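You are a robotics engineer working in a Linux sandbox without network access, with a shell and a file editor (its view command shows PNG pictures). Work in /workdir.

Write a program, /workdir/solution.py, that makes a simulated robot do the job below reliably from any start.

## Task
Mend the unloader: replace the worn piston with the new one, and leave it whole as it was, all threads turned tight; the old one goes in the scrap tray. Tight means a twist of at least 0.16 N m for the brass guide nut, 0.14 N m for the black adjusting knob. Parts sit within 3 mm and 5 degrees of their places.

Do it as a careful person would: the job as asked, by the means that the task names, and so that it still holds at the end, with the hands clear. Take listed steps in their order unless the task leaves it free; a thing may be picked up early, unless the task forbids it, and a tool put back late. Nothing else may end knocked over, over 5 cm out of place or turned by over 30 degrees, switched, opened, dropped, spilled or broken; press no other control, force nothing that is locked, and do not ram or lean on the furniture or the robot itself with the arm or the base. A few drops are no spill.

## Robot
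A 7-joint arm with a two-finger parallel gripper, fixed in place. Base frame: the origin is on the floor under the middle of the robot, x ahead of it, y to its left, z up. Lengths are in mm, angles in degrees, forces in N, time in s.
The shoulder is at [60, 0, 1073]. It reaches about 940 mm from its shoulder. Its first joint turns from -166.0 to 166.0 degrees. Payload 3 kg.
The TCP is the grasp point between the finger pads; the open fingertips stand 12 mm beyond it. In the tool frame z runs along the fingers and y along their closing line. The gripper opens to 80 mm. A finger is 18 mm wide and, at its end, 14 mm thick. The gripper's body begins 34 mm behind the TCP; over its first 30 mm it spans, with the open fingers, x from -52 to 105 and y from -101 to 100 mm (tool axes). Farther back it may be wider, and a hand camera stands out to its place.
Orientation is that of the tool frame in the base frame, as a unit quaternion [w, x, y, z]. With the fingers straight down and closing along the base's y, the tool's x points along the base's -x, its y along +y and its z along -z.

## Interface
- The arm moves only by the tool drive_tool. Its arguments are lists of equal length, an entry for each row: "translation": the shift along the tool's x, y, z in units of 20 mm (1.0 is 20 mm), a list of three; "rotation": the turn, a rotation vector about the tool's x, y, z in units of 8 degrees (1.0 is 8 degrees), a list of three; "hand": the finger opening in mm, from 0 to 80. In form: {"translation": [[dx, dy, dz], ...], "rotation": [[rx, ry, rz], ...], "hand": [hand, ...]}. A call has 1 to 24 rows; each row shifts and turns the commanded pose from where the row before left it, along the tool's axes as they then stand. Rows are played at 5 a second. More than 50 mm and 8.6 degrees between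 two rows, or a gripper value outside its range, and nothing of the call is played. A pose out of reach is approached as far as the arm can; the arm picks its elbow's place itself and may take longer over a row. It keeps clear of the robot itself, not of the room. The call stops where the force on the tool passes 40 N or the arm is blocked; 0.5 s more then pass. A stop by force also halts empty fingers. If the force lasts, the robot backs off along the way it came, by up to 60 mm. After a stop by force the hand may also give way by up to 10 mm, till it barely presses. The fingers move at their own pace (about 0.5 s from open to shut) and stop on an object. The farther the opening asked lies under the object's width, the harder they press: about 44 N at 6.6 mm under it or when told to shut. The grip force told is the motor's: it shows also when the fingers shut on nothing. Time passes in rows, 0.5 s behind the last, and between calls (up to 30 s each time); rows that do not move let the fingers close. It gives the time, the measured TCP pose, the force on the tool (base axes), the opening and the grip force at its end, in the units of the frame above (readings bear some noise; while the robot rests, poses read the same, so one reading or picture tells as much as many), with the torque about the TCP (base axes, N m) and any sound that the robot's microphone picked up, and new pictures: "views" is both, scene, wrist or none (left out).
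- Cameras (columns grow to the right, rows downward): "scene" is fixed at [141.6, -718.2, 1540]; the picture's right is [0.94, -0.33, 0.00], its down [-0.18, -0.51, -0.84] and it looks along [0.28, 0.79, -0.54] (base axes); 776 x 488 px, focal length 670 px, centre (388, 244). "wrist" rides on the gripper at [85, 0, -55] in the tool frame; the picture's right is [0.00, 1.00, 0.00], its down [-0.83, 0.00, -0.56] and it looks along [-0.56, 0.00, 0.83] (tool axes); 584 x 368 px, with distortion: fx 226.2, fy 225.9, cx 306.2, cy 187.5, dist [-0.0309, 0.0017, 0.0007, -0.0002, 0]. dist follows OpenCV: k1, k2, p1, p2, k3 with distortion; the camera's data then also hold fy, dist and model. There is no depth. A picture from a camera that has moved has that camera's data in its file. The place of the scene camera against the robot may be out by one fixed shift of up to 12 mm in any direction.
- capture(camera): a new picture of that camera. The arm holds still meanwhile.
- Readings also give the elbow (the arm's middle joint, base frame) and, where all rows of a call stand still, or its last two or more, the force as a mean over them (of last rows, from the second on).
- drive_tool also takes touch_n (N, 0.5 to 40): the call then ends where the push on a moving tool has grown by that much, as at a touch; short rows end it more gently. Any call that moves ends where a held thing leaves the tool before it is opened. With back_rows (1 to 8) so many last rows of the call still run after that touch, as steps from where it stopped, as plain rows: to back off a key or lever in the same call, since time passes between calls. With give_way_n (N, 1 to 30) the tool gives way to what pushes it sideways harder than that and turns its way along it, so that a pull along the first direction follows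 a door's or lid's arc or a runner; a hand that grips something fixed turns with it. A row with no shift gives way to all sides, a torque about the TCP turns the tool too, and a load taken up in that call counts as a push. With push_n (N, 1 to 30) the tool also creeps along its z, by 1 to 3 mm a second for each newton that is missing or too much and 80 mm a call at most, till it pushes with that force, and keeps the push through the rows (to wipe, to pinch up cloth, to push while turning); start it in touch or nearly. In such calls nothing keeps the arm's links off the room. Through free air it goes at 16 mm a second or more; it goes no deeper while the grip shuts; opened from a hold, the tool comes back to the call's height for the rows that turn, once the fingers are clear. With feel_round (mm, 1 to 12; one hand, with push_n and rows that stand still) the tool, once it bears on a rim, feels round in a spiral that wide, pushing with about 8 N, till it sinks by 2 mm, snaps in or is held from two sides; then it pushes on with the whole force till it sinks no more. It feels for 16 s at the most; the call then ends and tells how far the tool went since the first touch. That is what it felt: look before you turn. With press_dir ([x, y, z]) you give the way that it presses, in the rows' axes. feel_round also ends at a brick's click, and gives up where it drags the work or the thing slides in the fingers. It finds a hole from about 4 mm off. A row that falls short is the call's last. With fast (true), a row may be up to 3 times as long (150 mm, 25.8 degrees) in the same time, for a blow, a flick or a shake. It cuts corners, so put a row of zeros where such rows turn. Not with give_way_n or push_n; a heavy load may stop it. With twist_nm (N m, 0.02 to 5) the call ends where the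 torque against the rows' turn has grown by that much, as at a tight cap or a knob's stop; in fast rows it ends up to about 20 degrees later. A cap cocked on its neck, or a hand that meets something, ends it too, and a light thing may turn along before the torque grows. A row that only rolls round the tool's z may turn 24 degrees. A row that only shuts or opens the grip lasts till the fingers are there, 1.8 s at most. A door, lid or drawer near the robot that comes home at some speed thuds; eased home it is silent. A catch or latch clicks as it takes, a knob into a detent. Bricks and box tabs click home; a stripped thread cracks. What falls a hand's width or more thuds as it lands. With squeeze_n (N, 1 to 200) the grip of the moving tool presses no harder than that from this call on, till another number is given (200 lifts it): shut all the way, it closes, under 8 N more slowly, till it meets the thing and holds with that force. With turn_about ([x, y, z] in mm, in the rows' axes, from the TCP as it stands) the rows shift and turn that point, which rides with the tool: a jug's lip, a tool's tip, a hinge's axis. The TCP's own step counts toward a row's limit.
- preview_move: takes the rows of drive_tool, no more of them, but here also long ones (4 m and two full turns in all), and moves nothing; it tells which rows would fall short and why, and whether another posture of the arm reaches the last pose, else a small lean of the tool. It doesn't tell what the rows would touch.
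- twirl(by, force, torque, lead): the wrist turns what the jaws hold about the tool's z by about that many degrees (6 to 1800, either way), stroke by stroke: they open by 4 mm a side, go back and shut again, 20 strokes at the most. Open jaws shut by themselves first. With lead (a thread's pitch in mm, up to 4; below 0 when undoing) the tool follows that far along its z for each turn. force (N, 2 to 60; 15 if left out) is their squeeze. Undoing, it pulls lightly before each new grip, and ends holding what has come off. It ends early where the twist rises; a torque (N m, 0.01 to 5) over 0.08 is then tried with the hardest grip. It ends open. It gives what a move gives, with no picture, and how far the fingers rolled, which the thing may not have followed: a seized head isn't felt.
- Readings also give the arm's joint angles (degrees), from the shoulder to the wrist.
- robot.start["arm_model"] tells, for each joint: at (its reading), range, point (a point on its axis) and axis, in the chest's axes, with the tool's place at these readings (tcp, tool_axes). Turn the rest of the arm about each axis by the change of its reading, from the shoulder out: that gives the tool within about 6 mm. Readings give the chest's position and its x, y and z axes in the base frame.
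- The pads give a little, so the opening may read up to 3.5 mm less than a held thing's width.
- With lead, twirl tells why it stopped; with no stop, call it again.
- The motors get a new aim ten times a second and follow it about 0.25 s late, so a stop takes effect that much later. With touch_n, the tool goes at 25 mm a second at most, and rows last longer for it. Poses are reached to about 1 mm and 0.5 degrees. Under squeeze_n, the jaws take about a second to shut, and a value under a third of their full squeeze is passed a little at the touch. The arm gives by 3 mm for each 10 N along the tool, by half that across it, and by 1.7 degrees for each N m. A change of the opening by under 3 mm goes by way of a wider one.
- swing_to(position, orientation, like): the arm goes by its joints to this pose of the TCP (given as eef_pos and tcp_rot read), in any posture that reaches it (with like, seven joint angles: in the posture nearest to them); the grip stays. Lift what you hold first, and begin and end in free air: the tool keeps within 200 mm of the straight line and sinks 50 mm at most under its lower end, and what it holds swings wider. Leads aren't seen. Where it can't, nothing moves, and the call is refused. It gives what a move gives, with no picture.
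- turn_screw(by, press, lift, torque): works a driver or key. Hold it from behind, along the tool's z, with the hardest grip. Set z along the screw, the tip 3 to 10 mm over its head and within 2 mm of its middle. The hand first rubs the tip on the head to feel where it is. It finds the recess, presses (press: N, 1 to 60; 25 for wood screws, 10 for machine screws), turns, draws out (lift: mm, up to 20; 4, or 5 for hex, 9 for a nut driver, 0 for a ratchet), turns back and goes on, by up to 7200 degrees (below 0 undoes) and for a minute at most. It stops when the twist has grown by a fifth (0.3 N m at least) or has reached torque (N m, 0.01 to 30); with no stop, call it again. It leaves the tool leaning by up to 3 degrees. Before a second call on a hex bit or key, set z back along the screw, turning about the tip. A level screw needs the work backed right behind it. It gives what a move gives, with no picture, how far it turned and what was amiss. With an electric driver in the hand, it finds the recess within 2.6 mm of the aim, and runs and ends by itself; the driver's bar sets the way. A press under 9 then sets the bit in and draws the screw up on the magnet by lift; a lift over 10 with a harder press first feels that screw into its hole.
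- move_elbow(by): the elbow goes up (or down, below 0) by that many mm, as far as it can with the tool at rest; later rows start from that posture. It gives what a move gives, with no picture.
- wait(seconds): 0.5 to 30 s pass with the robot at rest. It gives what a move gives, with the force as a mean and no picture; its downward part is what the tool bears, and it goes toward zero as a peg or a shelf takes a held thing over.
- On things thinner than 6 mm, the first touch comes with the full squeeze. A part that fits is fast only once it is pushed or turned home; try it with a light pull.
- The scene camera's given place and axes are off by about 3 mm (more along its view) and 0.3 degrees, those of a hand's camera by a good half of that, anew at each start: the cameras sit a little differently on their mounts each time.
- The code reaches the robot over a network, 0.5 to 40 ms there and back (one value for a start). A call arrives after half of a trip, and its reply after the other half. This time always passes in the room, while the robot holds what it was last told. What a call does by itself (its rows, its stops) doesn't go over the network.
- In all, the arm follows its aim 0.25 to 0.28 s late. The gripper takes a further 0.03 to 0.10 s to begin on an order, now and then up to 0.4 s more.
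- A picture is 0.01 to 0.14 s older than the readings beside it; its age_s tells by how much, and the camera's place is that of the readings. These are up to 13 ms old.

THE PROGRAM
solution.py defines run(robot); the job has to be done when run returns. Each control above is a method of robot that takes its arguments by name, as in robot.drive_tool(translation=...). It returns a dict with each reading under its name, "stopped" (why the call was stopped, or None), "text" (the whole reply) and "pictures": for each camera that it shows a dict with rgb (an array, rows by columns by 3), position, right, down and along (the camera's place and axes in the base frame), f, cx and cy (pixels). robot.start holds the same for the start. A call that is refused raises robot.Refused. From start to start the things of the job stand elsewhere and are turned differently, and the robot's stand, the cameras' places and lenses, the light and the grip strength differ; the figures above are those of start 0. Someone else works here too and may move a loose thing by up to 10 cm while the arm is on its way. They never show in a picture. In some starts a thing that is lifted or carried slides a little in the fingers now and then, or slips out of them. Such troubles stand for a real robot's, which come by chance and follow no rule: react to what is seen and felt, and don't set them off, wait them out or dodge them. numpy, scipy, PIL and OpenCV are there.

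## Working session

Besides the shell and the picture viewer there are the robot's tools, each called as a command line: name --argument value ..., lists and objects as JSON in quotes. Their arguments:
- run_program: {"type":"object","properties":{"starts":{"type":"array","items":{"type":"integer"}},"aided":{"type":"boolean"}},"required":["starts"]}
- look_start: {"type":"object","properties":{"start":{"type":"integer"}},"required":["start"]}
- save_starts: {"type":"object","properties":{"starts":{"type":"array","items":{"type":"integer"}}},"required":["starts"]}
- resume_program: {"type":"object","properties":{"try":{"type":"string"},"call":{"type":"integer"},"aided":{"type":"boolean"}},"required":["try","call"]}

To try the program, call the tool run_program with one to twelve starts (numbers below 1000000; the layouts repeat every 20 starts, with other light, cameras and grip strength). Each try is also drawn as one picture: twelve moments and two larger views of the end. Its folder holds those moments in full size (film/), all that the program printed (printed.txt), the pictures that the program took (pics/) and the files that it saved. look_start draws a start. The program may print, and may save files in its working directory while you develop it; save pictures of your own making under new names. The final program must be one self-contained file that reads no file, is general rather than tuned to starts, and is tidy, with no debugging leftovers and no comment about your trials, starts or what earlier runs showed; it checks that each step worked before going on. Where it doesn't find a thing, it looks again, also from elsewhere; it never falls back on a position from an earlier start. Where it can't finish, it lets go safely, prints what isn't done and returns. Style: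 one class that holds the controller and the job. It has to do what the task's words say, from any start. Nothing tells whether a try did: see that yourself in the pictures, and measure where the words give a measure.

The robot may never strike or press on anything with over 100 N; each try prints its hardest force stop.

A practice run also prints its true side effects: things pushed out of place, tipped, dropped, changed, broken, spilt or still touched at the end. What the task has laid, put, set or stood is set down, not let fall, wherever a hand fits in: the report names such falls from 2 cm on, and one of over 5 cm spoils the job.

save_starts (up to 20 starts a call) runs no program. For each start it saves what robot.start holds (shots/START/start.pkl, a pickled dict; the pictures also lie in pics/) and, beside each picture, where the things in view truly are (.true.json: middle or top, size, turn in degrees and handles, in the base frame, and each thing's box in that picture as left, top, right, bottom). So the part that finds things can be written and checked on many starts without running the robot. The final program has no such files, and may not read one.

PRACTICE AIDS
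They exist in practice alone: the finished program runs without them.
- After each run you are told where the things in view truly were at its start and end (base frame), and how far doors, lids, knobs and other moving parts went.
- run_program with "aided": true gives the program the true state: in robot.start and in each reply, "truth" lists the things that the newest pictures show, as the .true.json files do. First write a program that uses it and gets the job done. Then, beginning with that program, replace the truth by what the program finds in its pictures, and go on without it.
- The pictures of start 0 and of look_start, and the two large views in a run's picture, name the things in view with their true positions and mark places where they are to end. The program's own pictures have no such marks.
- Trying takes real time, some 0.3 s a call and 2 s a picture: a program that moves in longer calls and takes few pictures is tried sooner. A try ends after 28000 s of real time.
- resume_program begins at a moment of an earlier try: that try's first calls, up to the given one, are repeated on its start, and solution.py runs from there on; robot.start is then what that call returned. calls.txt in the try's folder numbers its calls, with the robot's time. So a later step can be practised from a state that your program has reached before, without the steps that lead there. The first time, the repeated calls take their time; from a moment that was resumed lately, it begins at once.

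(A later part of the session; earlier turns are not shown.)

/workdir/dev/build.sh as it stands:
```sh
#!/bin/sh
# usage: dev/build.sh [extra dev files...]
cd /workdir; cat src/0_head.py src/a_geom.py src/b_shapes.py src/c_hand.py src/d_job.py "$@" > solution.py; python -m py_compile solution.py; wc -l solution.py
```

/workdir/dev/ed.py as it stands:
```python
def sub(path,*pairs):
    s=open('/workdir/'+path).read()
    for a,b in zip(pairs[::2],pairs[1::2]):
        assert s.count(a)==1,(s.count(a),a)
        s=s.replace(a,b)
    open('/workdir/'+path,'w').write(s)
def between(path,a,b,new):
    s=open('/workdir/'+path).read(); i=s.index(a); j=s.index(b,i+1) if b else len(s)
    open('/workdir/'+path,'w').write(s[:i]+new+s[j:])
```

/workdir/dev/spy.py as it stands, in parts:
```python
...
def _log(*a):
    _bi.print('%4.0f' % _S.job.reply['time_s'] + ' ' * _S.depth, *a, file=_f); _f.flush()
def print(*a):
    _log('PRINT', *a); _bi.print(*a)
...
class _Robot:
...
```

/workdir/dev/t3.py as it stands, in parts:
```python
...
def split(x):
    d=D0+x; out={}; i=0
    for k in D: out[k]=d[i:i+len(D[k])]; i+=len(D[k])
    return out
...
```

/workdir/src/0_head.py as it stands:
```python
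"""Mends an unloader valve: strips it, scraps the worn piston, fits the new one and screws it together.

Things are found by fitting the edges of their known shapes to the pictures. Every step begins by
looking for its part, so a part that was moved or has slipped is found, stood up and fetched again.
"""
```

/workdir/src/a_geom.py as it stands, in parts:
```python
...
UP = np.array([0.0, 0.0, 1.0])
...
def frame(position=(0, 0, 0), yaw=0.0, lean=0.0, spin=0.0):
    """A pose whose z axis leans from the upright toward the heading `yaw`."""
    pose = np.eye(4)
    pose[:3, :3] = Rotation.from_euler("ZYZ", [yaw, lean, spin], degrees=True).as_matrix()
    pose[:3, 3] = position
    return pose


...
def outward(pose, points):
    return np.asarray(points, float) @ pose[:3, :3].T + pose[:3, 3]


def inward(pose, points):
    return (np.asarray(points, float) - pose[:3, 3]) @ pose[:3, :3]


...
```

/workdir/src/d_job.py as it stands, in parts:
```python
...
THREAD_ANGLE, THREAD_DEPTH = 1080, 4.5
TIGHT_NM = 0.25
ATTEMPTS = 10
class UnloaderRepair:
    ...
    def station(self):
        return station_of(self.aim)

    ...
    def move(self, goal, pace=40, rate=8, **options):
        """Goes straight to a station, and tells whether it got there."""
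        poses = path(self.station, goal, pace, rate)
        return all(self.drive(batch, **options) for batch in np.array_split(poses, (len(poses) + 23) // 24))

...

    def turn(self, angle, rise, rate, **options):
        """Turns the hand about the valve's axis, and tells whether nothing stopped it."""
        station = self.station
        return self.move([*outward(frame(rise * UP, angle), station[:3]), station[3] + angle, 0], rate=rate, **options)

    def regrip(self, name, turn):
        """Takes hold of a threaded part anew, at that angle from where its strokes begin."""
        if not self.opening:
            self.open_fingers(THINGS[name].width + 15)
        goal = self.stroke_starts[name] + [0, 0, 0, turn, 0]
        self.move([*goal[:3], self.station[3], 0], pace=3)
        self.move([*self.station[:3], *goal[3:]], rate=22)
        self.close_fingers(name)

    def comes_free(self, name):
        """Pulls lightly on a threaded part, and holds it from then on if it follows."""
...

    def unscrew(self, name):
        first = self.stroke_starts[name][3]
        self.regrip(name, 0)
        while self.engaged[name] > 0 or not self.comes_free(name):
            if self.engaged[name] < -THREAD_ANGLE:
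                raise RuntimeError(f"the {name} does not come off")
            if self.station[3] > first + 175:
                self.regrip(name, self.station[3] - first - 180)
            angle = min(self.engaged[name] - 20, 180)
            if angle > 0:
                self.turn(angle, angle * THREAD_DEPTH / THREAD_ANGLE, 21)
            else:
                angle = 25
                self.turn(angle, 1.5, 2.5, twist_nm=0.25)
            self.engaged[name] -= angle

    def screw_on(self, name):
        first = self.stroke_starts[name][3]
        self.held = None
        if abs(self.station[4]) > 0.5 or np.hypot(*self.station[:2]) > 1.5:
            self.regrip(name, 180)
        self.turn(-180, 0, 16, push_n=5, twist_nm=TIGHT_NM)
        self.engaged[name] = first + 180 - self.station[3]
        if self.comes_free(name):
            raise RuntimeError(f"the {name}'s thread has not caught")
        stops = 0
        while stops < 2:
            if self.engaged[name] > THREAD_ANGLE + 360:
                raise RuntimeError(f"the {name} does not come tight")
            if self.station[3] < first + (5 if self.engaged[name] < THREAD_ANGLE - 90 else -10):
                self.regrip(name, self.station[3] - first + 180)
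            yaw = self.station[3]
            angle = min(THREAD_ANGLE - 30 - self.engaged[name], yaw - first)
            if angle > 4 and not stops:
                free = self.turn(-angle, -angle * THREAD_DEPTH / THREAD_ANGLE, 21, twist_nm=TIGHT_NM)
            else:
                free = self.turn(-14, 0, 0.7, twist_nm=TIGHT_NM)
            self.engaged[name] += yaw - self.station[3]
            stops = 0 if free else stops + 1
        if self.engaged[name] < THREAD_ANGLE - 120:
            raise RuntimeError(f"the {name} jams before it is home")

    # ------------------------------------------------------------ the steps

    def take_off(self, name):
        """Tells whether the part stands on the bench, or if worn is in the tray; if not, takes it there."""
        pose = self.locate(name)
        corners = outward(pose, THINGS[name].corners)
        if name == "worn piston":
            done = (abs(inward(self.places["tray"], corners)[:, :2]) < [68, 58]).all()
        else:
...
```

run_program --starts '[200,201,202,205,206,207,208,209,214,215,217,218]' --aided true

```text
start 200: the program ran to its end; ended at 790 s after 399 calls; force stops 1, the hardest at 40 N; side effects: none; picture: runs/025_start200/film.png
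truly, at the start (base frame, mm): new piston middle [610.0, 10.0, 772.0], turned -90.0 degrees; black adjusting knob middle [590.0, 200.0, 823.0], turned -90.0 degrees; scrap top [486.0, 376.0, 726.0], turned -83.0 degrees; scrap tray middle [486.0, 376.0, 737.0], turned -83.0 degrees
truly, at the end (base frame, mm): black adjusting knob middle [590.0, 200.0, 824.0], turned -85.0 degrees; worn piston middle [486.0, 377.0, 772.0], turned -90.0 degrees; scrap top [486.0, 376.0, 726.0], turned -83.0 degrees; scrap tray middle [486.0, 376.0, 737.0], turned -83.0 degrees; unloader leaflet middle [808.0, 248.0, 855.0], turned -92.0 degrees
The unloader is mended.

start 201: the program ran to its end; ended at 755 s after 389 calls; force stops 0; side effects: none; picture: runs/025_start201/film.png
truly, at the start (base frame, mm): new piston middle [560.0, 10.0, 772.0], turned -90.0 degrees; black adjusting knob middle [540.0, 200.0, 823.0], turned -90.0 degrees; scrap top [447.0, 409.0, 726.0], turned -87.0 degrees; brass hose nipple middle [370.0, -262.0, 739.0], turned -50.0 degrees; brass hose union middle [510.0, -294.0, 737.0], turned -110.0 degrees; black spray gun middle [603.0, -137.0, 738.0], turned -80.0 degrees
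truly, at the end (base frame, mm): black adjusting knob middle [540.0, 200.0, 823.0], turned -89.0 degrees; worn piston middle [448.0, 411.0, 772.0], turned -90.0 degrees; scrap top [447.0, 409.0, 726.0], turned -87.0 degrees; scrap tray middle [447.0, 409.0, 737.0], turned -87.0 degrees; unloader leaflet middle [744.0, 294.0, 855.0], turned -87.0 degrees
The unloader is mended.

start 202: the program ran to its end; ended at 746 s after 389 calls; force stops 0; side effects: none; picture: runs/025_start202/film.png
truly, at the start (base frame, mm): new piston middle [610.0, 60.0, 772.0], turned -90.0 degrees; black adjusting knob middle [590.0, 250.0, 823.0], turned -90.0 degrees; scrap top [508.0, 453.0, 726.0], turned -105.0 degrees; scrap tray middle [508.0, 453.0, 737.0], turned -105.0 degrees
truly, at the end (base frame, mm): black adjusting knob middle [590.0, 250.0, 823.0], turned -89.0 degrees; worn piston middle [509.0, 456.0, 772.0], turned -90.0 degrees; scrap top [508.0, 453.0, 726.0], turned -105.0 degrees; unloader leaflet middle [792.0, 325.0, 855.0], turned -86.0 degrees; scrap tray middle [508.0, 453.0, 737.0], turned -105.0 degrees
The unloader is mended.

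start 205: the program ran to its end; ended at 776 s after 405 calls; force stops 0; side effects: none; picture: runs/025_start205/film.png
truly, at the start (base frame, mm): new piston middle [560.0, 60.0, 772.0], turned -90.0 degrees; black adjusting knob middle [540.0, 250.0, 823.0], turned -90.0 degrees; scrap top [520.0, 447.0, 726.0], turned -109.0 degrees; scrap tray middle [520.0, 447.0, 737.0], turned -109.0 degrees
truly, at the end (base frame, mm): black adjusting knob middle [540.0, 250.0, 824.0], turned -88.0 degrees; worn piston middle [520.0, 449.0, 772.0], turned -90.0 degrees; scrap top [520.0, 447.0, 726.0], turned -109.0 degrees; scrap tray middle [520.0, 447.0, 737.0], turned -109.0 degrees; unloader leaflet middle [747.0, 358.0, 855.0], turned -91.0 degrees
truly, parts that move: drive isolator turns from 0 (shut) to 90 (open) degrees: 0 at the start, 0 to 0 on the way, 0 at the end
Setback: the collar is no longer where it was
The unloader is mended.

start 206: the program ran to its end; ended at 767 s after 394 calls; force stops 0; side effects: none; picture: runs/025_start206/film.png
truly, at the start (base frame, mm): new piston middle [710.0, 160.0, 772.0], turned -90.0 degrees; black adjusting knob middle [690.0, 350.0, 823.0], turned -90.0 degrees; scrap top [679.0, 539.0, 726.0], turned -77.0 degrees
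truly, at the end (base frame, mm): black adjusting knob middle [690.0, 350.0, 823.0], turned -89.0 degrees; worn piston middle [661.0, 534.0, 772.0], turned -90.0 degrees; scrap top [679.0, 539.0, 726.0], turned -77.0 degrees; scrap tray middle [679.0, 539.0, 737.0], turned -77.0 degrees; unloader leaflet middle [894.0, 435.0, 855.0], turned -87.0 degrees
The unloader is mended.

start 207: the program ran to its end; ended at 858 s after 432 calls; force stops 1, the hardest at 42 N; side effects: none; picture: runs/025_start207/film.png
truly, at the start (base frame, mm): new piston middle [710.0, 60.0, 772.0], turned -90.0 degrees; black adjusting knob middle [690.0, 250.0, 823.0], turned -90.0 degrees; scrap top [594.0, 445.0, 726.0], turned -82.0 degrees
truly, at the end (base frame, mm): black adjusting knob middle [690.0, 250.0, 823.0], turned -92.0 degrees; worn piston middle [594.0, 446.0, 772.0], turned -90.0 degrees; scrap top [594.0, 445.0, 726.0], turned -82.0 degrees; scrap tray middle [594.0, 445.0, 737.0], turned -82.0 degrees; unloader leaflet middle [900.0, 306.0, 855.0], turned -93.0 degrees
The unloader is mended.

start 208: the program ran to its end; ended at 756 s after 392 calls; force stops 0; side effects: none; picture: runs/025_start208/film.png
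truly, at the start (base frame, mm): new piston middle [510.0, 60.0, 772.0], turned -90.0 degrees; black adjusting knob middle [490.0, 250.0, 823.0], turned -90.0 degrees; scrap top [449.0, 442.0, 726.0], turned -108.0 degrees; scrap tray middle [449.0, 442.0, 737.0], turned -108.0 degrees; unloader leaflet middle [687.0, 356.0, 855.0], turned -88.0 degrees
truly, at the end (base frame, mm): black adjusting knob middle [490.0, 250.0, 823.0], turned -89.0 degrees; worn piston middle [450.0, 442.0, 772.0], turned -90.0 degrees; scrap top [449.0, 442.0, 726.0], turned -108.0 degrees; scrap tray middle [449.0, 442.0, 737.0], turned -108.0 degrees; unloader leaflet middle [687.0, 356.0, 855.0], turned -88.0 degrees
The unloader is mended.

start 209: the program ran to its end; ended at 798 s after 396 calls; force stops 0; side effects: none; picture: runs/025_start209/film.png
truly, at the start (base frame, mm): new piston middle [660.0, 60.0, 772.0], turned -90.0 degrees; black adjusting knob middle [640.0, 250.0, 823.0], turned -90.0 degrees; scrap top [588.0, 418.0, 726.0], turned -86.0 degrees
truly, at the end (base frame, mm): black adjusting knob middle [640.0, 250.0, 823.0], turned -90.0 degrees; worn piston middle [589.0, 422.0, 772.0], turned -89.0 degrees; scrap top [588.0, 418.0, 726.0], turned -86.0 degrees; scrap tray middle [588.0, 418.0, 737.0], turned -86.0 degrees; unloader leaflet middle [863.0, 309.0, 855.0], turned -93.0 degrees
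The unloader is mended.

start 214: the program ran to its end; ended at 741 s after 385 calls; force stops 0; side effects: none; picture: runs/025_start214/film.png
truly, at the start (base frame, mm): new piston middle [560.0, 160.0, 772.0], turned -90.0 degrees; black adjusting knob middle [540.0, 350.0, 823.0], turned -90.0 degrees; scrap top [459.0, 510.0, 726.0], turned -93.0 degrees; scrap tray middle [459.0, 510.0, 737.0], turned -93.0 degrees
truly, at the end (base frame, mm): black adjusting knob middle [540.0, 350.0, 823.0], turned -91.0 degrees; worn piston middle [459.0, 512.0, 772.0], turned -90.0 degrees; scrap top [459.0, 510.0, 726.0], turned -93.0 degrees; scrap tray middle [459.0, 510.0, 737.0], turned -93.0 degrees; unloader leaflet middle [744.0, 369.0, 855.0], turned -95.0 degrees
The unloader is mended.

start 215: the program ran to its end; ended at 830 s after 408 calls; force stops 0; side effects: none; picture: runs/025_start215/film.png
truly, at the start (base frame, mm): new piston middle [560.0, 160.0, 772.0], turned -90.0 degrees; black adjusting knob middle [540.0, 350.0, 823.0], turned -90.0 degrees; scrap top [462.0, 520.0, 726.0], turned -83.0 degrees; brass hose nipple middle [370.0, -112.0, 739.0], turned -50.0 degrees; black spray gun middle [603.0, 13.0, 738.0], turned -80.0 degrees
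truly, at the end (base frame, mm): black adjusting knob middle [540.0, 350.0, 823.0], turned -90.0 degrees; worn piston middle [464.0, 523.0, 772.0], turned -90.0 degrees; scrap top [462.0, 520.0, 726.0], turned -83.0 degrees; scrap tray middle [462.0, 520.0, 737.0], turned -83.0 degrees; unloader leaflet middle [767.0, 425.0, 855.0], turned -91.0 degrees
The unloader is mended.

start 217: the program ran to its end; ended at 800 s after 398 calls; force stops 0; side effects: none; picture: runs/025_start217/film.png
truly, at the start (base frame, mm): new piston middle [560.0, 60.0, 772.0], turned -90.0 degrees; black adjusting knob middle [540.0, 250.0, 823.0], turned -90.0 degrees; scrap top [511.0, 441.0, 726.0], turned -85.0 degrees
truly, at the end (base frame, mm): black adjusting knob middle [540.0, 250.0, 823.0], turned -93.0 degrees; worn piston middle [511.0, 442.0, 772.0], turned -90.0 degrees; scrap top [511.0, 441.0, 726.0], turned -85.0 degrees; unloader leaflet middle [722.0, 343.0, 855.0], turned -90.0 degrees; scrap tray middle [511.0, 441.0, 737.0], turned -85.0 degrees
truly, parts that move: drive isolator turns from 0 (shut) to 90 (open) degrees: 0 at the start, 0 to 0 on the way, 0 at the end
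The unloader is mended.

start 218: the program ran to its end; ended at 785 s after 397 calls; force stops 1, the hardest at 41 N; side effects: none; picture: runs/025_start218/film.png
truly, at the start (base frame, mm): new piston middle [560.0, 110.0, 772.0], turned -90.0 degrees; black adjusting knob middle [540.0, 300.0, 823.0], turned -90.0 degrees; scrap top [440.0, 511.0, 726.0], turned -94.0 degrees; scrap tray middle [440.0, 511.0, 737.0], turned -94.0 degrees; unloader leaflet middle [751.0, 352.0, 855.0], turned -93.0 degrees
truly, at the end (base frame, mm): black adjusting knob middle [540.0, 300.0, 823.0], turned -92.0 degrees; worn piston middle [440.0, 512.0, 772.0], turned -90.0 degrees; scrap top [440.0, 511.0, 726.0], turned -94.0 degrees; unloader leaflet middle [751.0, 352.0, 855.0], turned -93.0 degrees; scrap tray middle [440.0, 511.0, 737.0], turned -94.0 degrees
The unloader is mended.
```

```bash
cd /workdir/runs; for s in 200 207 218; do echo == $s; grep -B14 -A5 " \* drive_tool" 025_start$s/log.txt | cut -c1-330; done
```

```text
== 200
 723   close_fingers knob -> None [ -0.1   0.1 127.8 146.    0.2] F[-1.1, 0.1, 0.0] Tz-0.04 w53.5 g37.0 
 725   turn -14 0 0.7 -> False [ -0.1   0.1 127.8 146.    0.2] F[0.4, -0.7, -0.5] Tz0.07 w53.5 g37.4 
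 730   turn -14 0 0.7 -> True [ -0.   -0.  127.9 133.9   0. ] F[0.8, -0.7, -0.6] Tz1.0 w54.7 g37.5 
 734   turn -14 0 0.7 -> True [  0.5  -0.3 127.7 118.5   0.2] F[-0.6, -1.9, 2.0] Tz0.22 w52.3 g31.6 
 737   turn -14 0 0.7 -> False [ -0.3   0.8 127.6 113.2   0.1] F[0.5, -0.6, -0.2] Tz-0.01 w50.8 g32.9 
 742   turn -14 0 0.7 -> True [ -0.8   3.  127.9 102.1  -0.1] F[1.5, 5.5, -0.2] Tz1.49 w53.4 g37.1 
 747   turn -14 0 0.7 -> True [  1.   10.2 127.8  86.9  -0.2] F[7.9, 24.2, 0.6] Tz0.82 w53.2 g37.2 
 752   turn -14 0 0.7 -> True [  2.3   6.5 128.1  71.   -0.1] F[12.4, 15.2, 0.0] Tz0.07 w51.1 g34.8 
 754   turn -14 0 0.7 -> False [  2.    5.2 128.   68.   -0.1] F[-0.5, 1.9, -0.5] Tz0.04 w50.4 g32.5 
 759   turn -14 0 0.7 -> True [  3.3   5.9 128.3  56.7  -0.1] F[-0.1, 5.3, 0.7] Tz1.39 w52.8 g37.3 
 764   turn -14 0 0.7 -> True [ 10.3   8.3 128.6  41.2  -0.5] F[16.8, 15.3, -0.2] Tz0.72 w50.5 g33.2 
 768   turn -14 0 0.7 -> False [ 12.5   8.9 128.7  37.2  -0.8] F[4.3, 4.0, 0.3] Tz0.15 w49.3 g36.6 
 775   turn -14 0 0.7 -> True [ 21.2   8.9 129.4  22.8  -0.8] F[24.9, 15.4, -2.9] Tz-0.11 w42.8 g31.9 
 778   turn -14 0 0.7 -> False [ 27.    9.2 129.7  18.5  -1.5] F[19.5, 10.1, -3.5] Tz0.04 w32.5 g27.5 
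 778      * drive_tool stopped in row 12: the force on the tool passed its limit at 40 N (the readings are from after the stop); the commanded pose is now the measured one [4.4, 1.6, -2.3] [0.03, -0.02, -0.01] call 391 {'twist_nm': 0.25} [-0.  -6.9 -0. ] [ 0.3  1.5 14. ]
 780   turn -14 0 0.7 -> False [ 36.1   4.  130.6  12.3  -1.5] F[4.4, 1.6, -2.3] Tz-0.01 w0.0 g28.0 
 782 > put_on knob call 392
 785  look 53 [ -0.2   0.6 165.2   0.4  -0.2]
 785  sight knob P[ 0.  0. 62.] view -> True s=0.44 [ -0.    0.  101.7] lean 0 hd 5 TRUE [ -0.    0.2 102.2] tilt 0 yaw -85.0 
 785 > take_off worn piston call 396
== 207
 565   turn -180.0 -0.8 21 -> True [ -0.4   0.3  98.4 -29.9   0.1] F[-1.1, 2.7, -0.4] Tz-0.01 w29.2 g35.0 
 571   close_fingers nut -> None [  0.3  -0.2  98.2 150.6   0. ] F[0.5, 0.4, -0.1] Tz-0.05 w29.3 g35.0 
 574   turn -149.9 -0.6 21 -> True [-0.7  0.2 98.2  0.4  0.1] F[-0.5, 1.5, 0.1] Tz-0.03 w29.2 g34.5 
 582   turn -14 0 0.7 -> True [ -0.7   0.4  98.1 -13.    0. ] F[-3.3, 1.6, 1.1] Tz0.23 w29.2 g34.4 
 588   turn -14 0 0.7 -> True [ -0.7   0.5  98.2 -26.7   0. ] F[-6.2, 2.1, 0.8] Tz0.33 w29.2 g34.8 
 590   turn -14 0 0.7 -> False [ -0.8   0.5  98.2 -29.8  -0. ] F[-0.8, 0.8, -0.5] Tz0.06 w29.3 g34.7 
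 596   turn -14 0 0.7 -> True [ -2.9   2.5  98.6 -41.9   0.2] F[-4.7, 4.0, 0.0] Tz0.89 w32.0 g34.9 
 602   close_fingers nut -> None [  0.5  -0.5  99.8 138.3   0.3] F[-0.1, 0.0, 0.4] Tz0.34 w32.1 g34.7 
 607   turn -14 0 0.7 -> True [  0.1  -0.2  99.7 124.1   0.2] F[-1.9, 2.3, 1.0] Tz0.24 w33.5 g35.2 
 612   turn -14 0 0.7 -> True [ -0.   -0.3  99.6 109.6   0.3] F[1.2, -0.9, 0.3] Tz-0.12 w33.1 g35.0 
 618   turn -14 0 0.7 -> False [ 0.2 -1.6 99.6 96.3  0. ] F[1.2, -0.3, -0.6] Tz0.04 w29.2 g34.1 
 622   turn -14 0 0.7 -> True [-0.1 -2.8 99.6 83.4  0.2] F[-3.2, -2.9, 3.2] Tz0.71 w30.9 g35.3 
 627   turn -14 0 0.7 -> True [-2.2 -6.  99.4 69.3  0.5] F[-11.7, -10.6, 4.3] Tz0.75 w32.7 g34.7 
 632   turn -14 0 0.7 -> True [-6.8 -8.2 99.3 54.5  0.9] F[-27.4, -18.4, 6.1] Tz0.53 w31.1 g35.3 
 632      * drive_tool stopped in row 12: the force on the tool passed its limit at 42 N (the readings are from after the stop); the commanded pose is now the measured one [-10.4, -11.1, 4.4] [-0.07, 0.06, 0.19] call 315 {'twist_nm': 0.25} [0.  0.5 0. ] [ 0. -0. 14.]
 636   turn -14 0 0.7 -> False [-10.6 -12.5  98.9  48.7   1.8] F[-10.4, -11.1, 4.4] Tz0.19 w25.2 g32.4 
 640   turn -14 0 0.7 -> False [-20.6 -15.3  96.3  37.3   1.4] F[-0.7, -2.2, 0.4] Tz-0.03 w0.0 g27.3 
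 641 > put_on nut call 317
 646  look 49 [  0.6   0.7 154.8   0.4   0.2]
 646  sight nut P[ 0.  0. 66.] view -> True s=0.41 [-0.   0.  77.4] lean 0 hd -20 TRUE [-0.   0.2 78.5] tilt 0 yaw -142.0 
== 218
 489   close_fingers nut -> None [  0.7  -0.1  99.7 149.6  -0. ] F[-0.2, 0.3, -0.6] Tz0.02 w29.4 g36.4 
 491   turn -149.9 -0.6 21 -> True [-0.8  0.3 98.9 -0.4  0. ] F[-2.6, 0.1, 2.6] Tz-0.04 w29.4 g36.1 
 497   turn -14 0 0.7 -> True [ -0.8   0.4  98.8 -14.5   0. ] F[-1.1, 3.9, 0.5] Tz0.14 w29.4 g37.1 
 502   turn -14 0 0.7 -> True [ -0.7   0.6  98.8 -28.2   0.1] F[-0.8, 3.4, -0.7] Tz0.31 w29.4 g37.3 
 504   turn -14 0 0.7 -> False [ -0.6   0.6  98.8 -31.4   0.1] F[-0.6, 0.9, -0.1] Tz0.04 w29.4 g37.2 
 509   turn -14 0 0.7 -> True [ -2.9   2.5  98.7 -43.7   0.4] F[-4.4, 4.8, 0.2] Tz0.83 w32.1 g37.2 
 515   close_fingers nut -> None [  0.4  -0.5  99.8 136.8   0.2] F[0.7, 0.1, 0.9] Tz0.29 w32.1 g36.8 
 522   turn -14 0 0.7 -> True [ -0.1  -0.   99.7 122.8  -0.2] F[-1.4, 3.6, 3.1] Tz0.27 w33.2 g36.9 
 526   turn -14 0 0.7 -> True [  0.1  -0.6  99.6 107.8  -0.2] F[0.0, 0.4, 1.0] Tz-0.16 w32.6 g37.3 
 531   turn -14 0 0.7 -> False [ 0.  -1.1 99.9 95.9 -0.1] F[-0.4, -0.1, 0.7] Tz-0.07 w29.2 g37.2 
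 536   turn -14 0 0.7 -> True [-0.3 -1.8 99.7 83.5 -0.1] F[1.0, -2.7, 0.8] Tz0.84 w30.5 g37.0 
 541   turn -14 0 0.7 -> True [-2.  -5.2 99.4 69.2  0.6] F[-9.1, -10.7, 3.9] Tz0.79 w32.6 g37.0 
 546   turn -14 0 0.7 -> True [-6.7 -7.6 99.4 54.1  1.2] F[-18.6, -18.5, 7.8] Tz0.29 w31.9 g37.0 
 551   turn -14 0 0.7 -> False [-11.4 -13.   98.7  47.5   1.8] F[-11.6, -14.3, 6.4] Tz0.22 w23.7 g36.9 
 551      * drive_tool stopped in row 15: the force on the tool passed its limit at 41 N (the readings are from after the stop); the commanded pose is now the measured one [-9.6, -4.3, 2.6] [-0.01, 0.06, 0.0] call 275 {'twist_nm': 0.25} [ 0.1  4.2 -0. ] [ 0.8 -1.8 14. ]
 554   turn -14 0 0.7 -> False [-20.9 -15.2  96.8  39.1   2.6] F[-9.6, -4.3, 2.6] Tz0.0 w0.0 g25.9 
 556 > put_on nut call 276
 560  look 38 [  1.5   1.1 157.1  -0.1  -0.7]
 560  sight nut P[ 0.  0. 66.] view -> True s=0.41 [-0.   0.  77.4] lean 0 hd 34 TRUE [-0.2  0.3 78.6] tilt 0 yaw -84.0 
 560 > put_on spring call 280
```

```bash
cd /workdir/dev; python - <<'E'
from ed import *
between('src/d_job.py','    def unscrew','    # ------------------------------------------------------------ the steps','''    def unscrew(self, name):
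        _, _, height, first, _ = self.stroke_starts[name]
        self.regrip(name, 0)
        for _ in range(60):
            if self.station[3] > first + 175:
                self.regrip(name, self.station[3] - first - 180)
            angle = min(self.engaged[name] - 20, first + 180 - self.station[3])
            if angle < 5:
                self.turn(name, 25, 2.5, pull=height + 2.2 - self.station[2], twist_nm=STIFF_NM)
            elif self.turn(name, angle, 21, twist_nm=TIGHT_NM + STIFF_NM):
                continue
            if self.comes_free(name):
                return
        raise RuntimeError(f"the {name} does not come off")

    def screw_on(self, name):
        """Starts the thread under a light push, runs it down, and tightens it in small steps."""
        first = self.stroke_starts[name][3]
        self.held = None
        if abs(self.station[4]) > 0.5 or np.hypot(*self.station[:2]) > 1.5:
            self.regrip(name, 180)
        self.engaged[name] = 0
        small_steps = 0 if self.turn(name, -180, 16, push_n=5, twist_nm=STIFF_NM) else 5
        if self.comes_free(name):
            raise RuntimeError(f"the {name}'s thread has not caught")
        while self.reply["torque"][2] < TIGHT_NM:
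            if self.engaged[name] > THREAD_ANGLE + 360:
                raise RuntimeError(f"the {name} does not come tight")
            if self.station[3] < first + (5 if self.engaged[name] < THREAD_ANGLE - 90 else -12):
                self.regrip(name, self.station[3] - first + 180)
            angle = min(THREAD_ANGLE - 25 - self.engaged[name], self.station[3] - first)
            if angle < 5 or small_steps > 0:
                self.turn(name, -3, 3)
                small_steps -= 1
            elif not self.turn(name, -angle, 21, twist_nm=STIFF_NM):
                small_steps = 5
        if self.engaged[name] < THREAD_ANGLE - 120:
            raise RuntimeError(f"the {name} jams before it is home")

''')
between('src/d_job.py','    def turn(self','    def regrip','''    def turn(self, name, angle, rate, pull=0, **options):
        """Turns a part about the valve's axis, following its thread, and tells whether nothing stopped it."""
        start, rise = self.station, pull + angle * THREAD_DEPTH / THREAD_ANGLE
        free = self.move([*outward(frame(rise * UP, angle), start[:3]), start[3] + angle, 0], rate=rate, **options)
        self.engaged[name] += start[3] - self.station[3]
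        return free

''')
sub('src/d_job.py','TIGHT_NM = 0.25','STIFF_NM, TIGHT_NM = 0.25, 0.4')
E
cd ../runs; python - <<'E'
import glob,json,numpy as np
np.set_printoptions(suppress=True,precision=0)
s,o=112,(640,200,722)
for f in sorted(glob.glob(f'022_start{s}/pics/*wrist.json'))[14:]:
    c=json.load(open(f)); R=np.c_[c['right'],c['down'],c['along']]
    M=np.array([[0,1,0],[-.8267,0,-.5626],[-.5626,0,.8267]]).T
    T=R@M.T; p=np.array(c['position'])-T@[85,0,-55]
    print(f[-14:-11],p-o,end='; ')
T=[l.split() for l in open(f'022_start{s}/calls.txt')]
t=[0]+[float(x[1]) for x in T]
print(); print(' '.join(f"{i+1}:{t[i+1]-t[i]:.1f}{'' if x[3]=='drive_tool' else x[3][0]}" for i,x in enumerate(T) if 95<i<125 or 270<i<310))
E
grep -h "has_slid.*True\|PRINT Set" 025*/log.txt | cut -c1-200; grep -h "lower.* 120 ->" 025*/log.txt | awk -F'->' '{split($2,a," "); printf "%s ", a[1]}'
```

```text
039 [ -2.   1. 162.]; 088 [-121.    1.  207.]; 098 [-121.    0.  154.]; 100 [ -5.  -0. 155.]; 111 [-117. -160.  159.]; 120 [-121. -160.  157.]; 122 [  2.  -1. 154.]; 141 [ -0.  -0. 155.]; 152 [-120. -239.  161.]; 161 [-121. -240.  156.]; 163 [  1.   1. 156.]; 207 [-119. -321.  174.]; 215 [-122. -321.  155.]; 218 [ -2.  -3. 157.]; 227 [-67. 168. 185.]; 235 [-68. 167. 120.]; 237 [  19. -187.  122.]; 242 [  20. -190.  121.]; 246 [  19. -190.   76.]; 250 [  1.  -2. 180.]; 260 [ -0.  -0. 155.]; 262 [-124. -324.  157.]; 268 [-122. -320.   48.]; 272 [-121. -320.   29.]; 277 [ -3.  -0. 173.]; 323 [ -0.  -0. 155.]; 325 [-121. -239.  155.]; 331 [-121. -239.   55.]; 334 [-120. -239.   17.]; 340 [  0.   2. 162.]; 348 [ -0.   0. 155.]; 350 [-123. -158.  154.]; 358 [-121. -159.   37.]; 361 [-122. -159.   15.]; 366 [  2.  -1. 160.]; 373 [ -1.   1. 155.]; 376 [-119.   -1.  157.]; 382 [-121.    0.  104.];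 385 [-120.    0.   66.]; 390 [  1.  -1. 209.]; 435 [ -0.   0. 165.]; 437 [-68. 165. 168.]; 
97:1.8 98:0.7 99:1.1 100:1.7 101:2.3 102:2.1 103:1.8 104:0.0p 105:2.6 106:0.0p 107:1.3 108:0.1p 109:1.3 110:3.5w 111:1.0 112:0.9 113:0.9 114:1.1 115:0.8 116:1.0 117:1.7 118:2.3 119:2.1 120:1.6 121:0.0p 122:3.2 123:4.3 124:0.7 125:3.6 272:6.1 273:6.5 274:2.1 275:1.3 276:0.9 277:1.3 278:1.6 279:0.9 280:0.7 281:2.2 282:0.8 283:0.1p 284:0.9 285:2.1 286:4.9 287:0.9 288:0.7 289:2.1 290:1.9 291:0.7 292:1.8 293:3.6 294:3.5 295:4.3 296:0.8 297:1.0 298:4.7 299:4.7 300:0.9 301:1.3 302:0.9 303:0.9 304:0.7 305:1.9 306:0.7 307:0.1p 308:0.9 309:1.7 310:3.2
 372   has_slid view -> True m=0.51 [ -1.5  -1.  169. ] lean 1 hd -1 fit [  1.4  -1.  166.5] lean 2 hd -1 TRUE [ -1.   -0.9 168.2] tilt 0 yaw -90.0 
 575 PRINT Setback: the collar is no longer where it was
4.1 4.3 4.0 3.6 3.9 4.1 4.0 3.9 3.8 4.6 4.9 4.5 3.8 4.0 4.4 4.2 4.5 4.2 3.7 4.1 4.1 4.3 4.2 3.9 4.2 4.1 3.9 4.2 4.2 3.5 4.0 4.3 3.9 4.2 4.0 4.1 4.7 4.2 3.8 4.1 4.0 4.3 4.0 3.9 4.1 4.0 4.3 4.1 3.9 4.2 3.8 3.5 3.7 4.1 4.1 4.2 4.4 3.9 4.1 4.1 
```

```bash
cd /workdir/runs; python - <<'E'
import glob,numpy as np
np.set_printoptions(suppress=True,precision=2,linewidth=200)
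for f in sorted(glob.glob('02[35]*/aim.txt')):
    a=np.loadtxt(f); print(f[:12],len(a),'mean',a.mean(0)[:3],'sd',a.std(0),'max',abs(a).max(0)[:3])
E
grep "look \|lower\|close_f" 023_start112/log.txt | awk '/look 1[4-9]|look 2[0-1]/{f=1} /look 22/{f=0} f' | grep -v "close_fingers knob" | cut -c1-170
```

```text
023_start112 310 mean [0.04 0.03 0.03] sd [0.99 0.76 0.92 0.12 0.14 0.27] max [4.28 3.32 4.09]
023_start114 346 mean [-0.01  0.03 -0.01] sd [0.74 0.63 0.71 0.13 0.12 0.23] max [3.14 3.06 2.53]
023_start115 419 mean [ 0.02 -0.04  0.2 ] sd [0.88 0.84 1.08 0.16 0.14 0.22] max [4.13 4.17 4.88]
023_start117 313 mean [-0.01  0.06 -0.04] sd [0.62 0.6  0.67 0.13 0.12 0.21] max [2.85 2.36 2.36]
023_start118 336 mean [ 0.07 -0.01  0.07] sd [0.52 0.49 0.55 0.15 0.14 0.23] max [1.78 1.42 2.6 ]
025_start200 328 mean [-0.06  0.03  0.05] sd [0.65 0.56 0.73 0.13 0.14 0.23] max [2.7  2.03 2.38]
025_start201 322 mean [-0.11  0.06  0.02] sd [0.71 0.69 0.68 0.1  0.12 0.24] max [2.83 2.68 2.3 ]
025_start202 320 mean [ 0.09 -0.04  0.13] sd [0.64 0.6  0.73 0.14 0.12 0.23] max [2.38 2.79 2.17]
025_start205 344 mean [-0.08 -0.01 -0.04] sd [0.56 0.6  0.74 0.12 0.12 0.2 ] max [2.52 2.32 2.77]
025_start206 314 mean [-0.07 -0.12  0.01] sd [0.89 0.79 0.88 0.14 0.11 0.29] max [4.52 3.31 3.27]
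025_start207 351 mean [ 0.1  -0.02  0.03] sd [0.78 0.89 0.83 0.15 0.13 0.23] max [3.02 2.81 2.6 ]
025_start208 325 mean [-0.12  0.09 -0.03] sd [0.66 0.6  0.72 0.11 0.12 0.28] max [2.41 2.05 2.64]
025_start209 321 mean [-0.    0.03  0.06] sd [0.91 0.88 0.92 0.15 0.12 0.25] max [4.08 3.5  4.61]
025_start214 315 mean [-0.11 -0.04  0.09] sd [0.89 0.9  0.77 0.14 0.11 0.23] max [3.41 3.94 2.8 ]
025_start215 343 mean [0.06 0.04 0.03] sd [0.53 0.46 0.56 0.12 0.12 0.31] max [2.27 2.35 2.12]
025_start217 319 mean [-0.06 -0.1   0.1 ] sd [0.74 0.81 0.97 0.13 0.13 0.21] max [2.4  4.93 3.39]
025_start218 328 mean [0.02 0.04 0.08] sd [0.66 0.46 0.59 0.17 0.17 0.24] max [2.76 1.77 1.98]
  75  look 14 [ -2.3   1.4 162.6  -0.2  -0.1]
  81   lower (0,0,128.0,-21.8,0) 10 -> 0.8 [  0.6  -0.2 128.8 -21.9  -0.1] F[0.4, 0.2, 0.2] Tz0.01 w70.8 g0.0 
 142  look 15 [-120.     0.8  208.2   -0.2    0. ]
 152  lower [-120.1   -0.6   54.5    0.     0. ] 16 -> 9.5 [-118.4   -0.2   64.    -0.2    0. ] F[0.8, -1.2, 0.0] Tz0.0 w50.6 g34.9 
 157  look 16 [-120.6    0.4  154.2   -0.2    0. ]
 159  look 17 [ -3.9   0.2 155.8  -0.2   0. ]
 165   lower (0,0,132.0,0,0) 10 -> -0.6 [  1.8  -0.6 131.4  -0.2   0. ] F[-0.2, 0.4, -0.2] Tz-0.01 w45.2 g0.2 
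 167   close_fingers collar -> None [  1.8  -0.6 131.4  -0.2   0. ] F[-0.4, 0.3, 0.3] Tz-0.01 w24.0 g23.3 
 173  look 18 [-116.8 -161.   158.4   -0.2    0.2]
 182  lower [-118.2 -160.6    4.4    0.     0. ] 16 -> 9.9 [-118.  -160.9   14.3   -0.2    0.3] F[0.0, 1.0, 0.1] Tz-0.02 w24.0 g23.7 
 188  look 19 [-119.4 -161.1  157.1   -0.1    0.1]
 190  look 20 [  2.1  -2.5 155.8  -0.1   0.1]
 198   lower (0,0,106.0,0,0) 10 -> -0.6 [ -0.7   0.6 105.4  -0.1   0.1] F[-0.7, -1.0, -1.1] Tz0.01 w41.9 g0.1 
 200   close_fingers spring -> None [ -0.7   0.7 105.4  -0.1   0.1] F[0.2, 0.2, 0.1] Tz-0.02 w22.0 g22.7 
 208  look 21 [-121.4 -238.5  160.9   -0.1    0.1]
 217  lower [-120.7 -239.3    6.4    0.     0. ] 16 -> 9.8 [-120.9 -239.    16.2    0.    -0.3] F[-0.7, 0.1, 1.6] Tz0.01 w22.0 g23.1 
```

```bash
cd /workdir/dev; cat > drop.py <<'E'


# ======== dev: deliberate drops while carrying, to exercise the recovery
_rng = np.random.default_rng(); _D = Record(budget={}, last=None)
_P = dict(knob=.4, collar=.3, spring=.4, nut=.4); _P['worn piston'] = .6; _P['new piston'] = .7
_orig = _Robot.__getattr__
def _get(s, n):
    f = _orig(s, n)
    if n != 'drive_tool': return f
    def g(**k):
        j = _S.job; key = (j.held, 'new piston' in j.fitted)
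        if j.held:
            if key not in _D.budget: _D.budget[key] = _rng.uniform(30, 380) if _rng.random() < _P[j.held] else 1e9
            d = np.cumsum(np.linalg.norm(k['translation'], axis=1) * 20)
            if d[-1] > _D.budget[key]:
                r = int(np.argmax(d > _D.budget[key])); _D.budget[key] = 1e9
                k = dict(k); k.pop('touch_n', None)
                for a in ('translation', 'rotation', 'hand'): k[a] = k[a][:r + 1]
                k['hand'][-1] = j.reply['gripper_width'] + 7
                f(**k); o = f(translation=[[0, 0, 0]], rotation=[[0, 0, 0]], hand=[0.0])
                o['text'] += '\nthe commanded pose is now the measured one'; o['stopped'] = 'dropped'
                _log('DROP', j.held, inward(j.origin, o['eef_pos']), 'call', _S.calls)
                return o
            _D.budget[key] -= d[-1]
        return f(**k)
    return g
_Robot.__getattr__ = _get
def print(*a):
    _log('PRINT', *a)
    if not a[0].startswith('Setback'): _bi.print(a[0][:40])
E
cd ..; dev/build.sh dev/spy.py dev/drop.py
```

```text
1199 solution.py
```

run_program --starts '[300,301,302,303,304,305,306,307]' --aided true

```text
start 300: the program ran to its end; ended at 444 s after 234 calls; force stops 0; side effects: uv worn was dropped, not set down; picture: runs/026_start300/film.png
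truly, at the start (base frame, mm): new piston middle [610.0, 10.0, 772.0], turned -90.0 degrees; black adjusting knob middle [590.0, 200.0, 823.0], turned -90.0 degrees; scrap top [486.0, 376.0, 726.0], turned -83.0 degrees; brass hose nipple middle [420.0, -262.0, 739.0], turned -50.0 degrees
truly, at the end (base frame, mm): new piston middle [610.0, 10.0, 772.0], turned -90.0 degrees; blue spring middle [470.0, -40.0, 736.0], turned -90.0 degrees; white thrust collar middle [470.0, 39.0, 727.0], turned -92.0 degrees; brass guide nut middle [469.0, -121.0, 733.0], turned 120.0 degrees; black adjusting knob middle [471.0, 200.0, 761.0], turned 113.0 degrees; worn piston middle [709.0, 408.0, 732.0], turned 179.0 degrees; scrap top [486.0, 376.0, 726.0], turned -83.0 degrees; scrap tray middle [486.0, 376.0, 737.0], turned -83.0 degrees; unloader leaflet middle [808.0, 248.0, 855.0], turned -92.0 degrees
Not done: take off the worn piston; fit

start 301: the program ran to its end; ended at 614 s after 335 calls; force stops 0; side effects: none; picture: runs/026_start301/film.png
truly, at the start (base frame, mm): new piston middle [560.0, 10.0, 772.0], turned -90.0 degrees; black adjusting knob middle [540.0, 200.0, 823.0], turned -90.0 degrees; scrap top [447.0, 409.0, 726.0], turned -87.0 degrees; drive isolator middle [836.0, -11.0, 1209.0], turned to 0.0 degrees (shut 0.0, open 90.0); unloader leaflet middle [744.0, 294.0, 855.0], turned -87.0 degrees
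truly, at the end (base frame, mm): new piston middle [650.0, 43.0, 732.0], turned -174.0 degrees; blue spring middle [493.0, 111.0, 736.0], turned -90.0 degrees; white thrust collar middle [420.0, 40.0, 727.0], turned -90.0 degrees; brass guide nut middle [420.0, -40.0, 733.0], turned 120.0 degrees; black adjusting knob middle [419.0, 200.0, 761.0], turned 113.0 degrees; worn piston middle [447.0, 411.0, 772.0], turned -90.0 degrees; scrap top [447.0, 409.0, 726.0], turned -87.0 degrees; scrap tray middle [447.0, 409.0, 737.0], turned -87.0 degrees; unloader leaflet middle [744.0, 294.0, 855.0], turned -87.0 degrees
truly, parts that move: drive isolator turns from 0 (shut) to 90 (open) degrees: 0 at the start, 0 to 0 on the way, 0 at the end
Not done: fit the new piston; fit the nu

start 302: the program ran to its end; ended at 360 s after 208 calls; force stops 0; side effects: none; picture: runs/026_start302/film.png
truly, at the start (base frame, mm): new piston middle [610.0, 60.0, 772.0], turned -90.0 degrees; black adjusting knob middle [590.0, 250.0, 823.0], turned -90.0 degrees; scrap top [507.0, 454.0, 726.0], turned -105.0 degrees; black spray gun middle [653.0, -87.0, 738.0], turned -80.0 degrees; brass hose union middle [560.0, -244.0, 737.0], turned -110.0 degrees; brass hose nipple middle [420.0, -212.0, 739.0], turned -50.0 degrees; black filter housing middle [820.0, -33.0, 766.0], turned -90.0 degrees
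truly, at the end (base frame, mm): new piston middle [610.0, 60.0, 772.0], turned -90.0 degrees; blue spring middle [467.0, 10.0, 733.0], turned -91.0 degrees; white thrust collar middle [470.0, 90.0, 727.0], turned -90.0 degrees; brass guide nut middle [590.0, 250.0, 800.0], turned -90.0 degrees; black adjusting knob middle [470.0, 249.0, 761.0], turned 113.0 degrees; worn piston middle [590.0, 250.0, 808.0], turned -90.0 degrees; scrap top [507.0, 454.0, 726.0], turned -105.0 degrees; unloader leaflet middle [792.0, 325.0, 855.0], turned -86.0 degrees; scrap tray middle [507.0, 454.0, 737.0], turned -105.0 degrees
Not done: take off the spring; take off

start 303: the program ran to its end; ended at 1067 s after 566 calls; force stops 0; side effects: none; picture: runs/026_start303/film.png
truly, at the start (base frame, mm): new piston middle [610.0, 160.0, 772.0], turned -90.0 degrees; black adjusting knob middle [590.0, 350.0, 823.0], turned -90.0 degrees; scrap top [501.0, 553.0, 726.0], turned -124.0 degrees; scrap tray middle [501.0, 553.0, 737.0], turned -124.0 degrees
truly, at the end (base frame, mm): black adjusting knob middle [590.0, 350.0, 823.0], turned -91.0 degrees; worn piston middle [502.0, 553.0, 772.0], turned -90.0 degrees; scrap top [501.0, 553.0, 726.0], turned -124.0 degrees; unloader leaflet middle [789.0, 433.0, 855.0], turned -93.0 degrees; scrap tray middle [501.0, 553.0, 737.0], turned -124.0 degrees
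The unloader is mended.

start 304: the program ran to its end; ended at 525 s after 275 calls; force stops 0; side effects: none; picture: runs/026_start304/film.png
truly, at the start (base frame, mm): new piston middle [610.0, 210.0, 772.0], turned -90.0 degrees; black adjusting knob middle [590.0, 400.0, 823.0], turned -90.0 degrees; scrap top [530.0, 580.0, 726.0], turned -76.0 degrees
truly, at the end (base frame, mm): new piston middle [601.0, 310.0, 768.0], turned -90.0 degrees; blue spring middle [470.0, 241.0, 736.0], turned -90.0 degrees; white thrust collar middle [524.0, 313.0, 727.0], turned -90.0 degrees; brass guide nut middle [470.0, 159.0, 733.0], turned 120.0 degrees; black adjusting knob middle [470.0, 400.0, 761.0], turned -68.0 degrees; worn piston middle [530.0, 580.0, 772.0], turned -89.0 degrees; scrap top [530.0, 580.0, 726.0], turned -76.0 degrees; scrap tray middle [530.0, 580.0, 737.0], turned -76.0 degrees; unloader leaflet middle [800.0, 478.0, 855.0], turned -91.0 degrees
Not done: fit the new piston; fit the nu

start 305: the program ran to its end; ended at 931 s after 535 calls; force stops 0; side effects: uv guide was dropped, not set down; uv piston was dropped, not set down; uv wheel was dropped, not set down; picture: runs/026_start305/film.png
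truly, at the start (base frame, mm): new piston middle [560.0, 60.0, 772.0], turned -90.0 degrees; black adjusting knob middle [540.0, 250.0, 823.0], turned -90.0 degrees; scrap top [520.0, 447.0, 726.0], turned -109.0 degrees
truly, at the end (base frame, mm): new piston middle [541.0, 250.0, 808.0], turned 64.0 degrees; white thrust collar middle [424.0, 89.0, 727.0], turned -88.0 degrees; brass guide nut middle [406.0, 109.0, 739.0], turned -99.0 degrees; black adjusting knob middle [422.0, 250.0, 761.0], turned 116.0 degrees; worn piston middle [521.0, 448.0, 772.0], turned -90.0 degrees; scrap top [520.0, 447.0, 726.0], turned -109.0 degrees; black spray gun middle [603.0, -87.0, 738.0], turned -80.0 degrees; scrap tray middle [520.0, 447.0, 737.0], turned -109.0 degrees; black filter housing middle [770.0, -34.0, 766.0], turned -90.0 degrees; unloader leaflet middle [753.0, 358.0, 855.0], turned -89.0 degrees
Not done: fit the nut; fit the spring; f

start 306: the program ran to its end; ended at 896 s after 413 calls; force stops 0; side effects: uv worn was dropped, not set down; picture: runs/026_start306/film.png
truly, at the start (base frame, mm): new piston middle [710.0, 160.0, 772.0], turned -90.0 degrees; black adjusting knob middle [690.0, 350.0, 823.0], turned -90.0 degrees; scrap top [679.0, 539.0, 726.0], turned -77.0 degrees; brass hose nipple middle [520.0, -112.0, 739.0], turned -50.0 degrees; brass hose union middle [660.0, -144.0, 737.0], turned -110.0 degrees; black spray gun middle [753.0, 13.0, 738.0], turned -80.0 degrees
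truly, at the end (base frame, mm): new piston middle [710.0, 160.0, 772.0], turned -90.0 degrees; blue spring middle [570.0, 110.0, 736.0], turned -90.0 degrees; white thrust collar middle [570.0, 190.0, 727.0], turned -90.0 degrees; brass guide nut middle [570.0, 10.0, 733.0], turned 120.0 degrees; black adjusting knob middle [560.0, 336.0, 761.0], turned 111.0 degrees; worn piston middle [534.0, 380.0, 732.0], turned -103.0 degrees; scrap top [679.0, 539.0, 726.0], turned -77.0 degrees; scrap tray middle [679.0, 539.0, 737.0], turned -77.0 degrees; unloader leaflet middle [894.0, 435.0, 855.0], turned -87.0 degrees
Not done: take off the worn piston; fit

start 307: the program ran to its end; ended at 672 s after 365 calls; force stops 0; side effects: none; picture: runs/026_start307/film.png
truly, at the start (base frame, mm): new piston middle [710.0, 60.0, 772.0], turned -90.0 degrees; black adjusting knob middle [690.0, 250.0, 823.0], turned -90.0 degrees; scrap top [594.0, 445.0, 726.0], turned -82.0 degrees; brass hose nipple middle [520.0, -212.0, 739.0], turned -50.0 degrees; brass hose union middle [660.0, -244.0, 737.0], turned -110.0 degrees; black spray gun middle [753.0, -87.0, 738.0], turned -80.0 degrees
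truly, at the end (base frame, mm): new piston middle [528.0, 169.0, 732.0], turned -78.0 degrees; blue spring middle [570.0, 49.0, 736.0], turned -90.0 degrees; white thrust collar middle [590.0, 119.0, 727.0], turned -90.0 degrees; brass guide nut middle [570.0, -30.0, 733.0], turned 120.0 degrees; black adjusting knob middle [570.0, 249.0, 761.0], turned 113.0 degrees; worn piston middle [595.0, 447.0, 772.0], turned -90.0 degrees; scrap top [594.0, 445.0, 726.0], turned -82.0 degrees; scrap tray middle [594.0, 445.0, 737.0], turned -82.0 degrees; unloader leaflet middle [900.0, 306.0, 855.0], turned -93.0 degrees
Not done: fit the new piston; fit the nu
```

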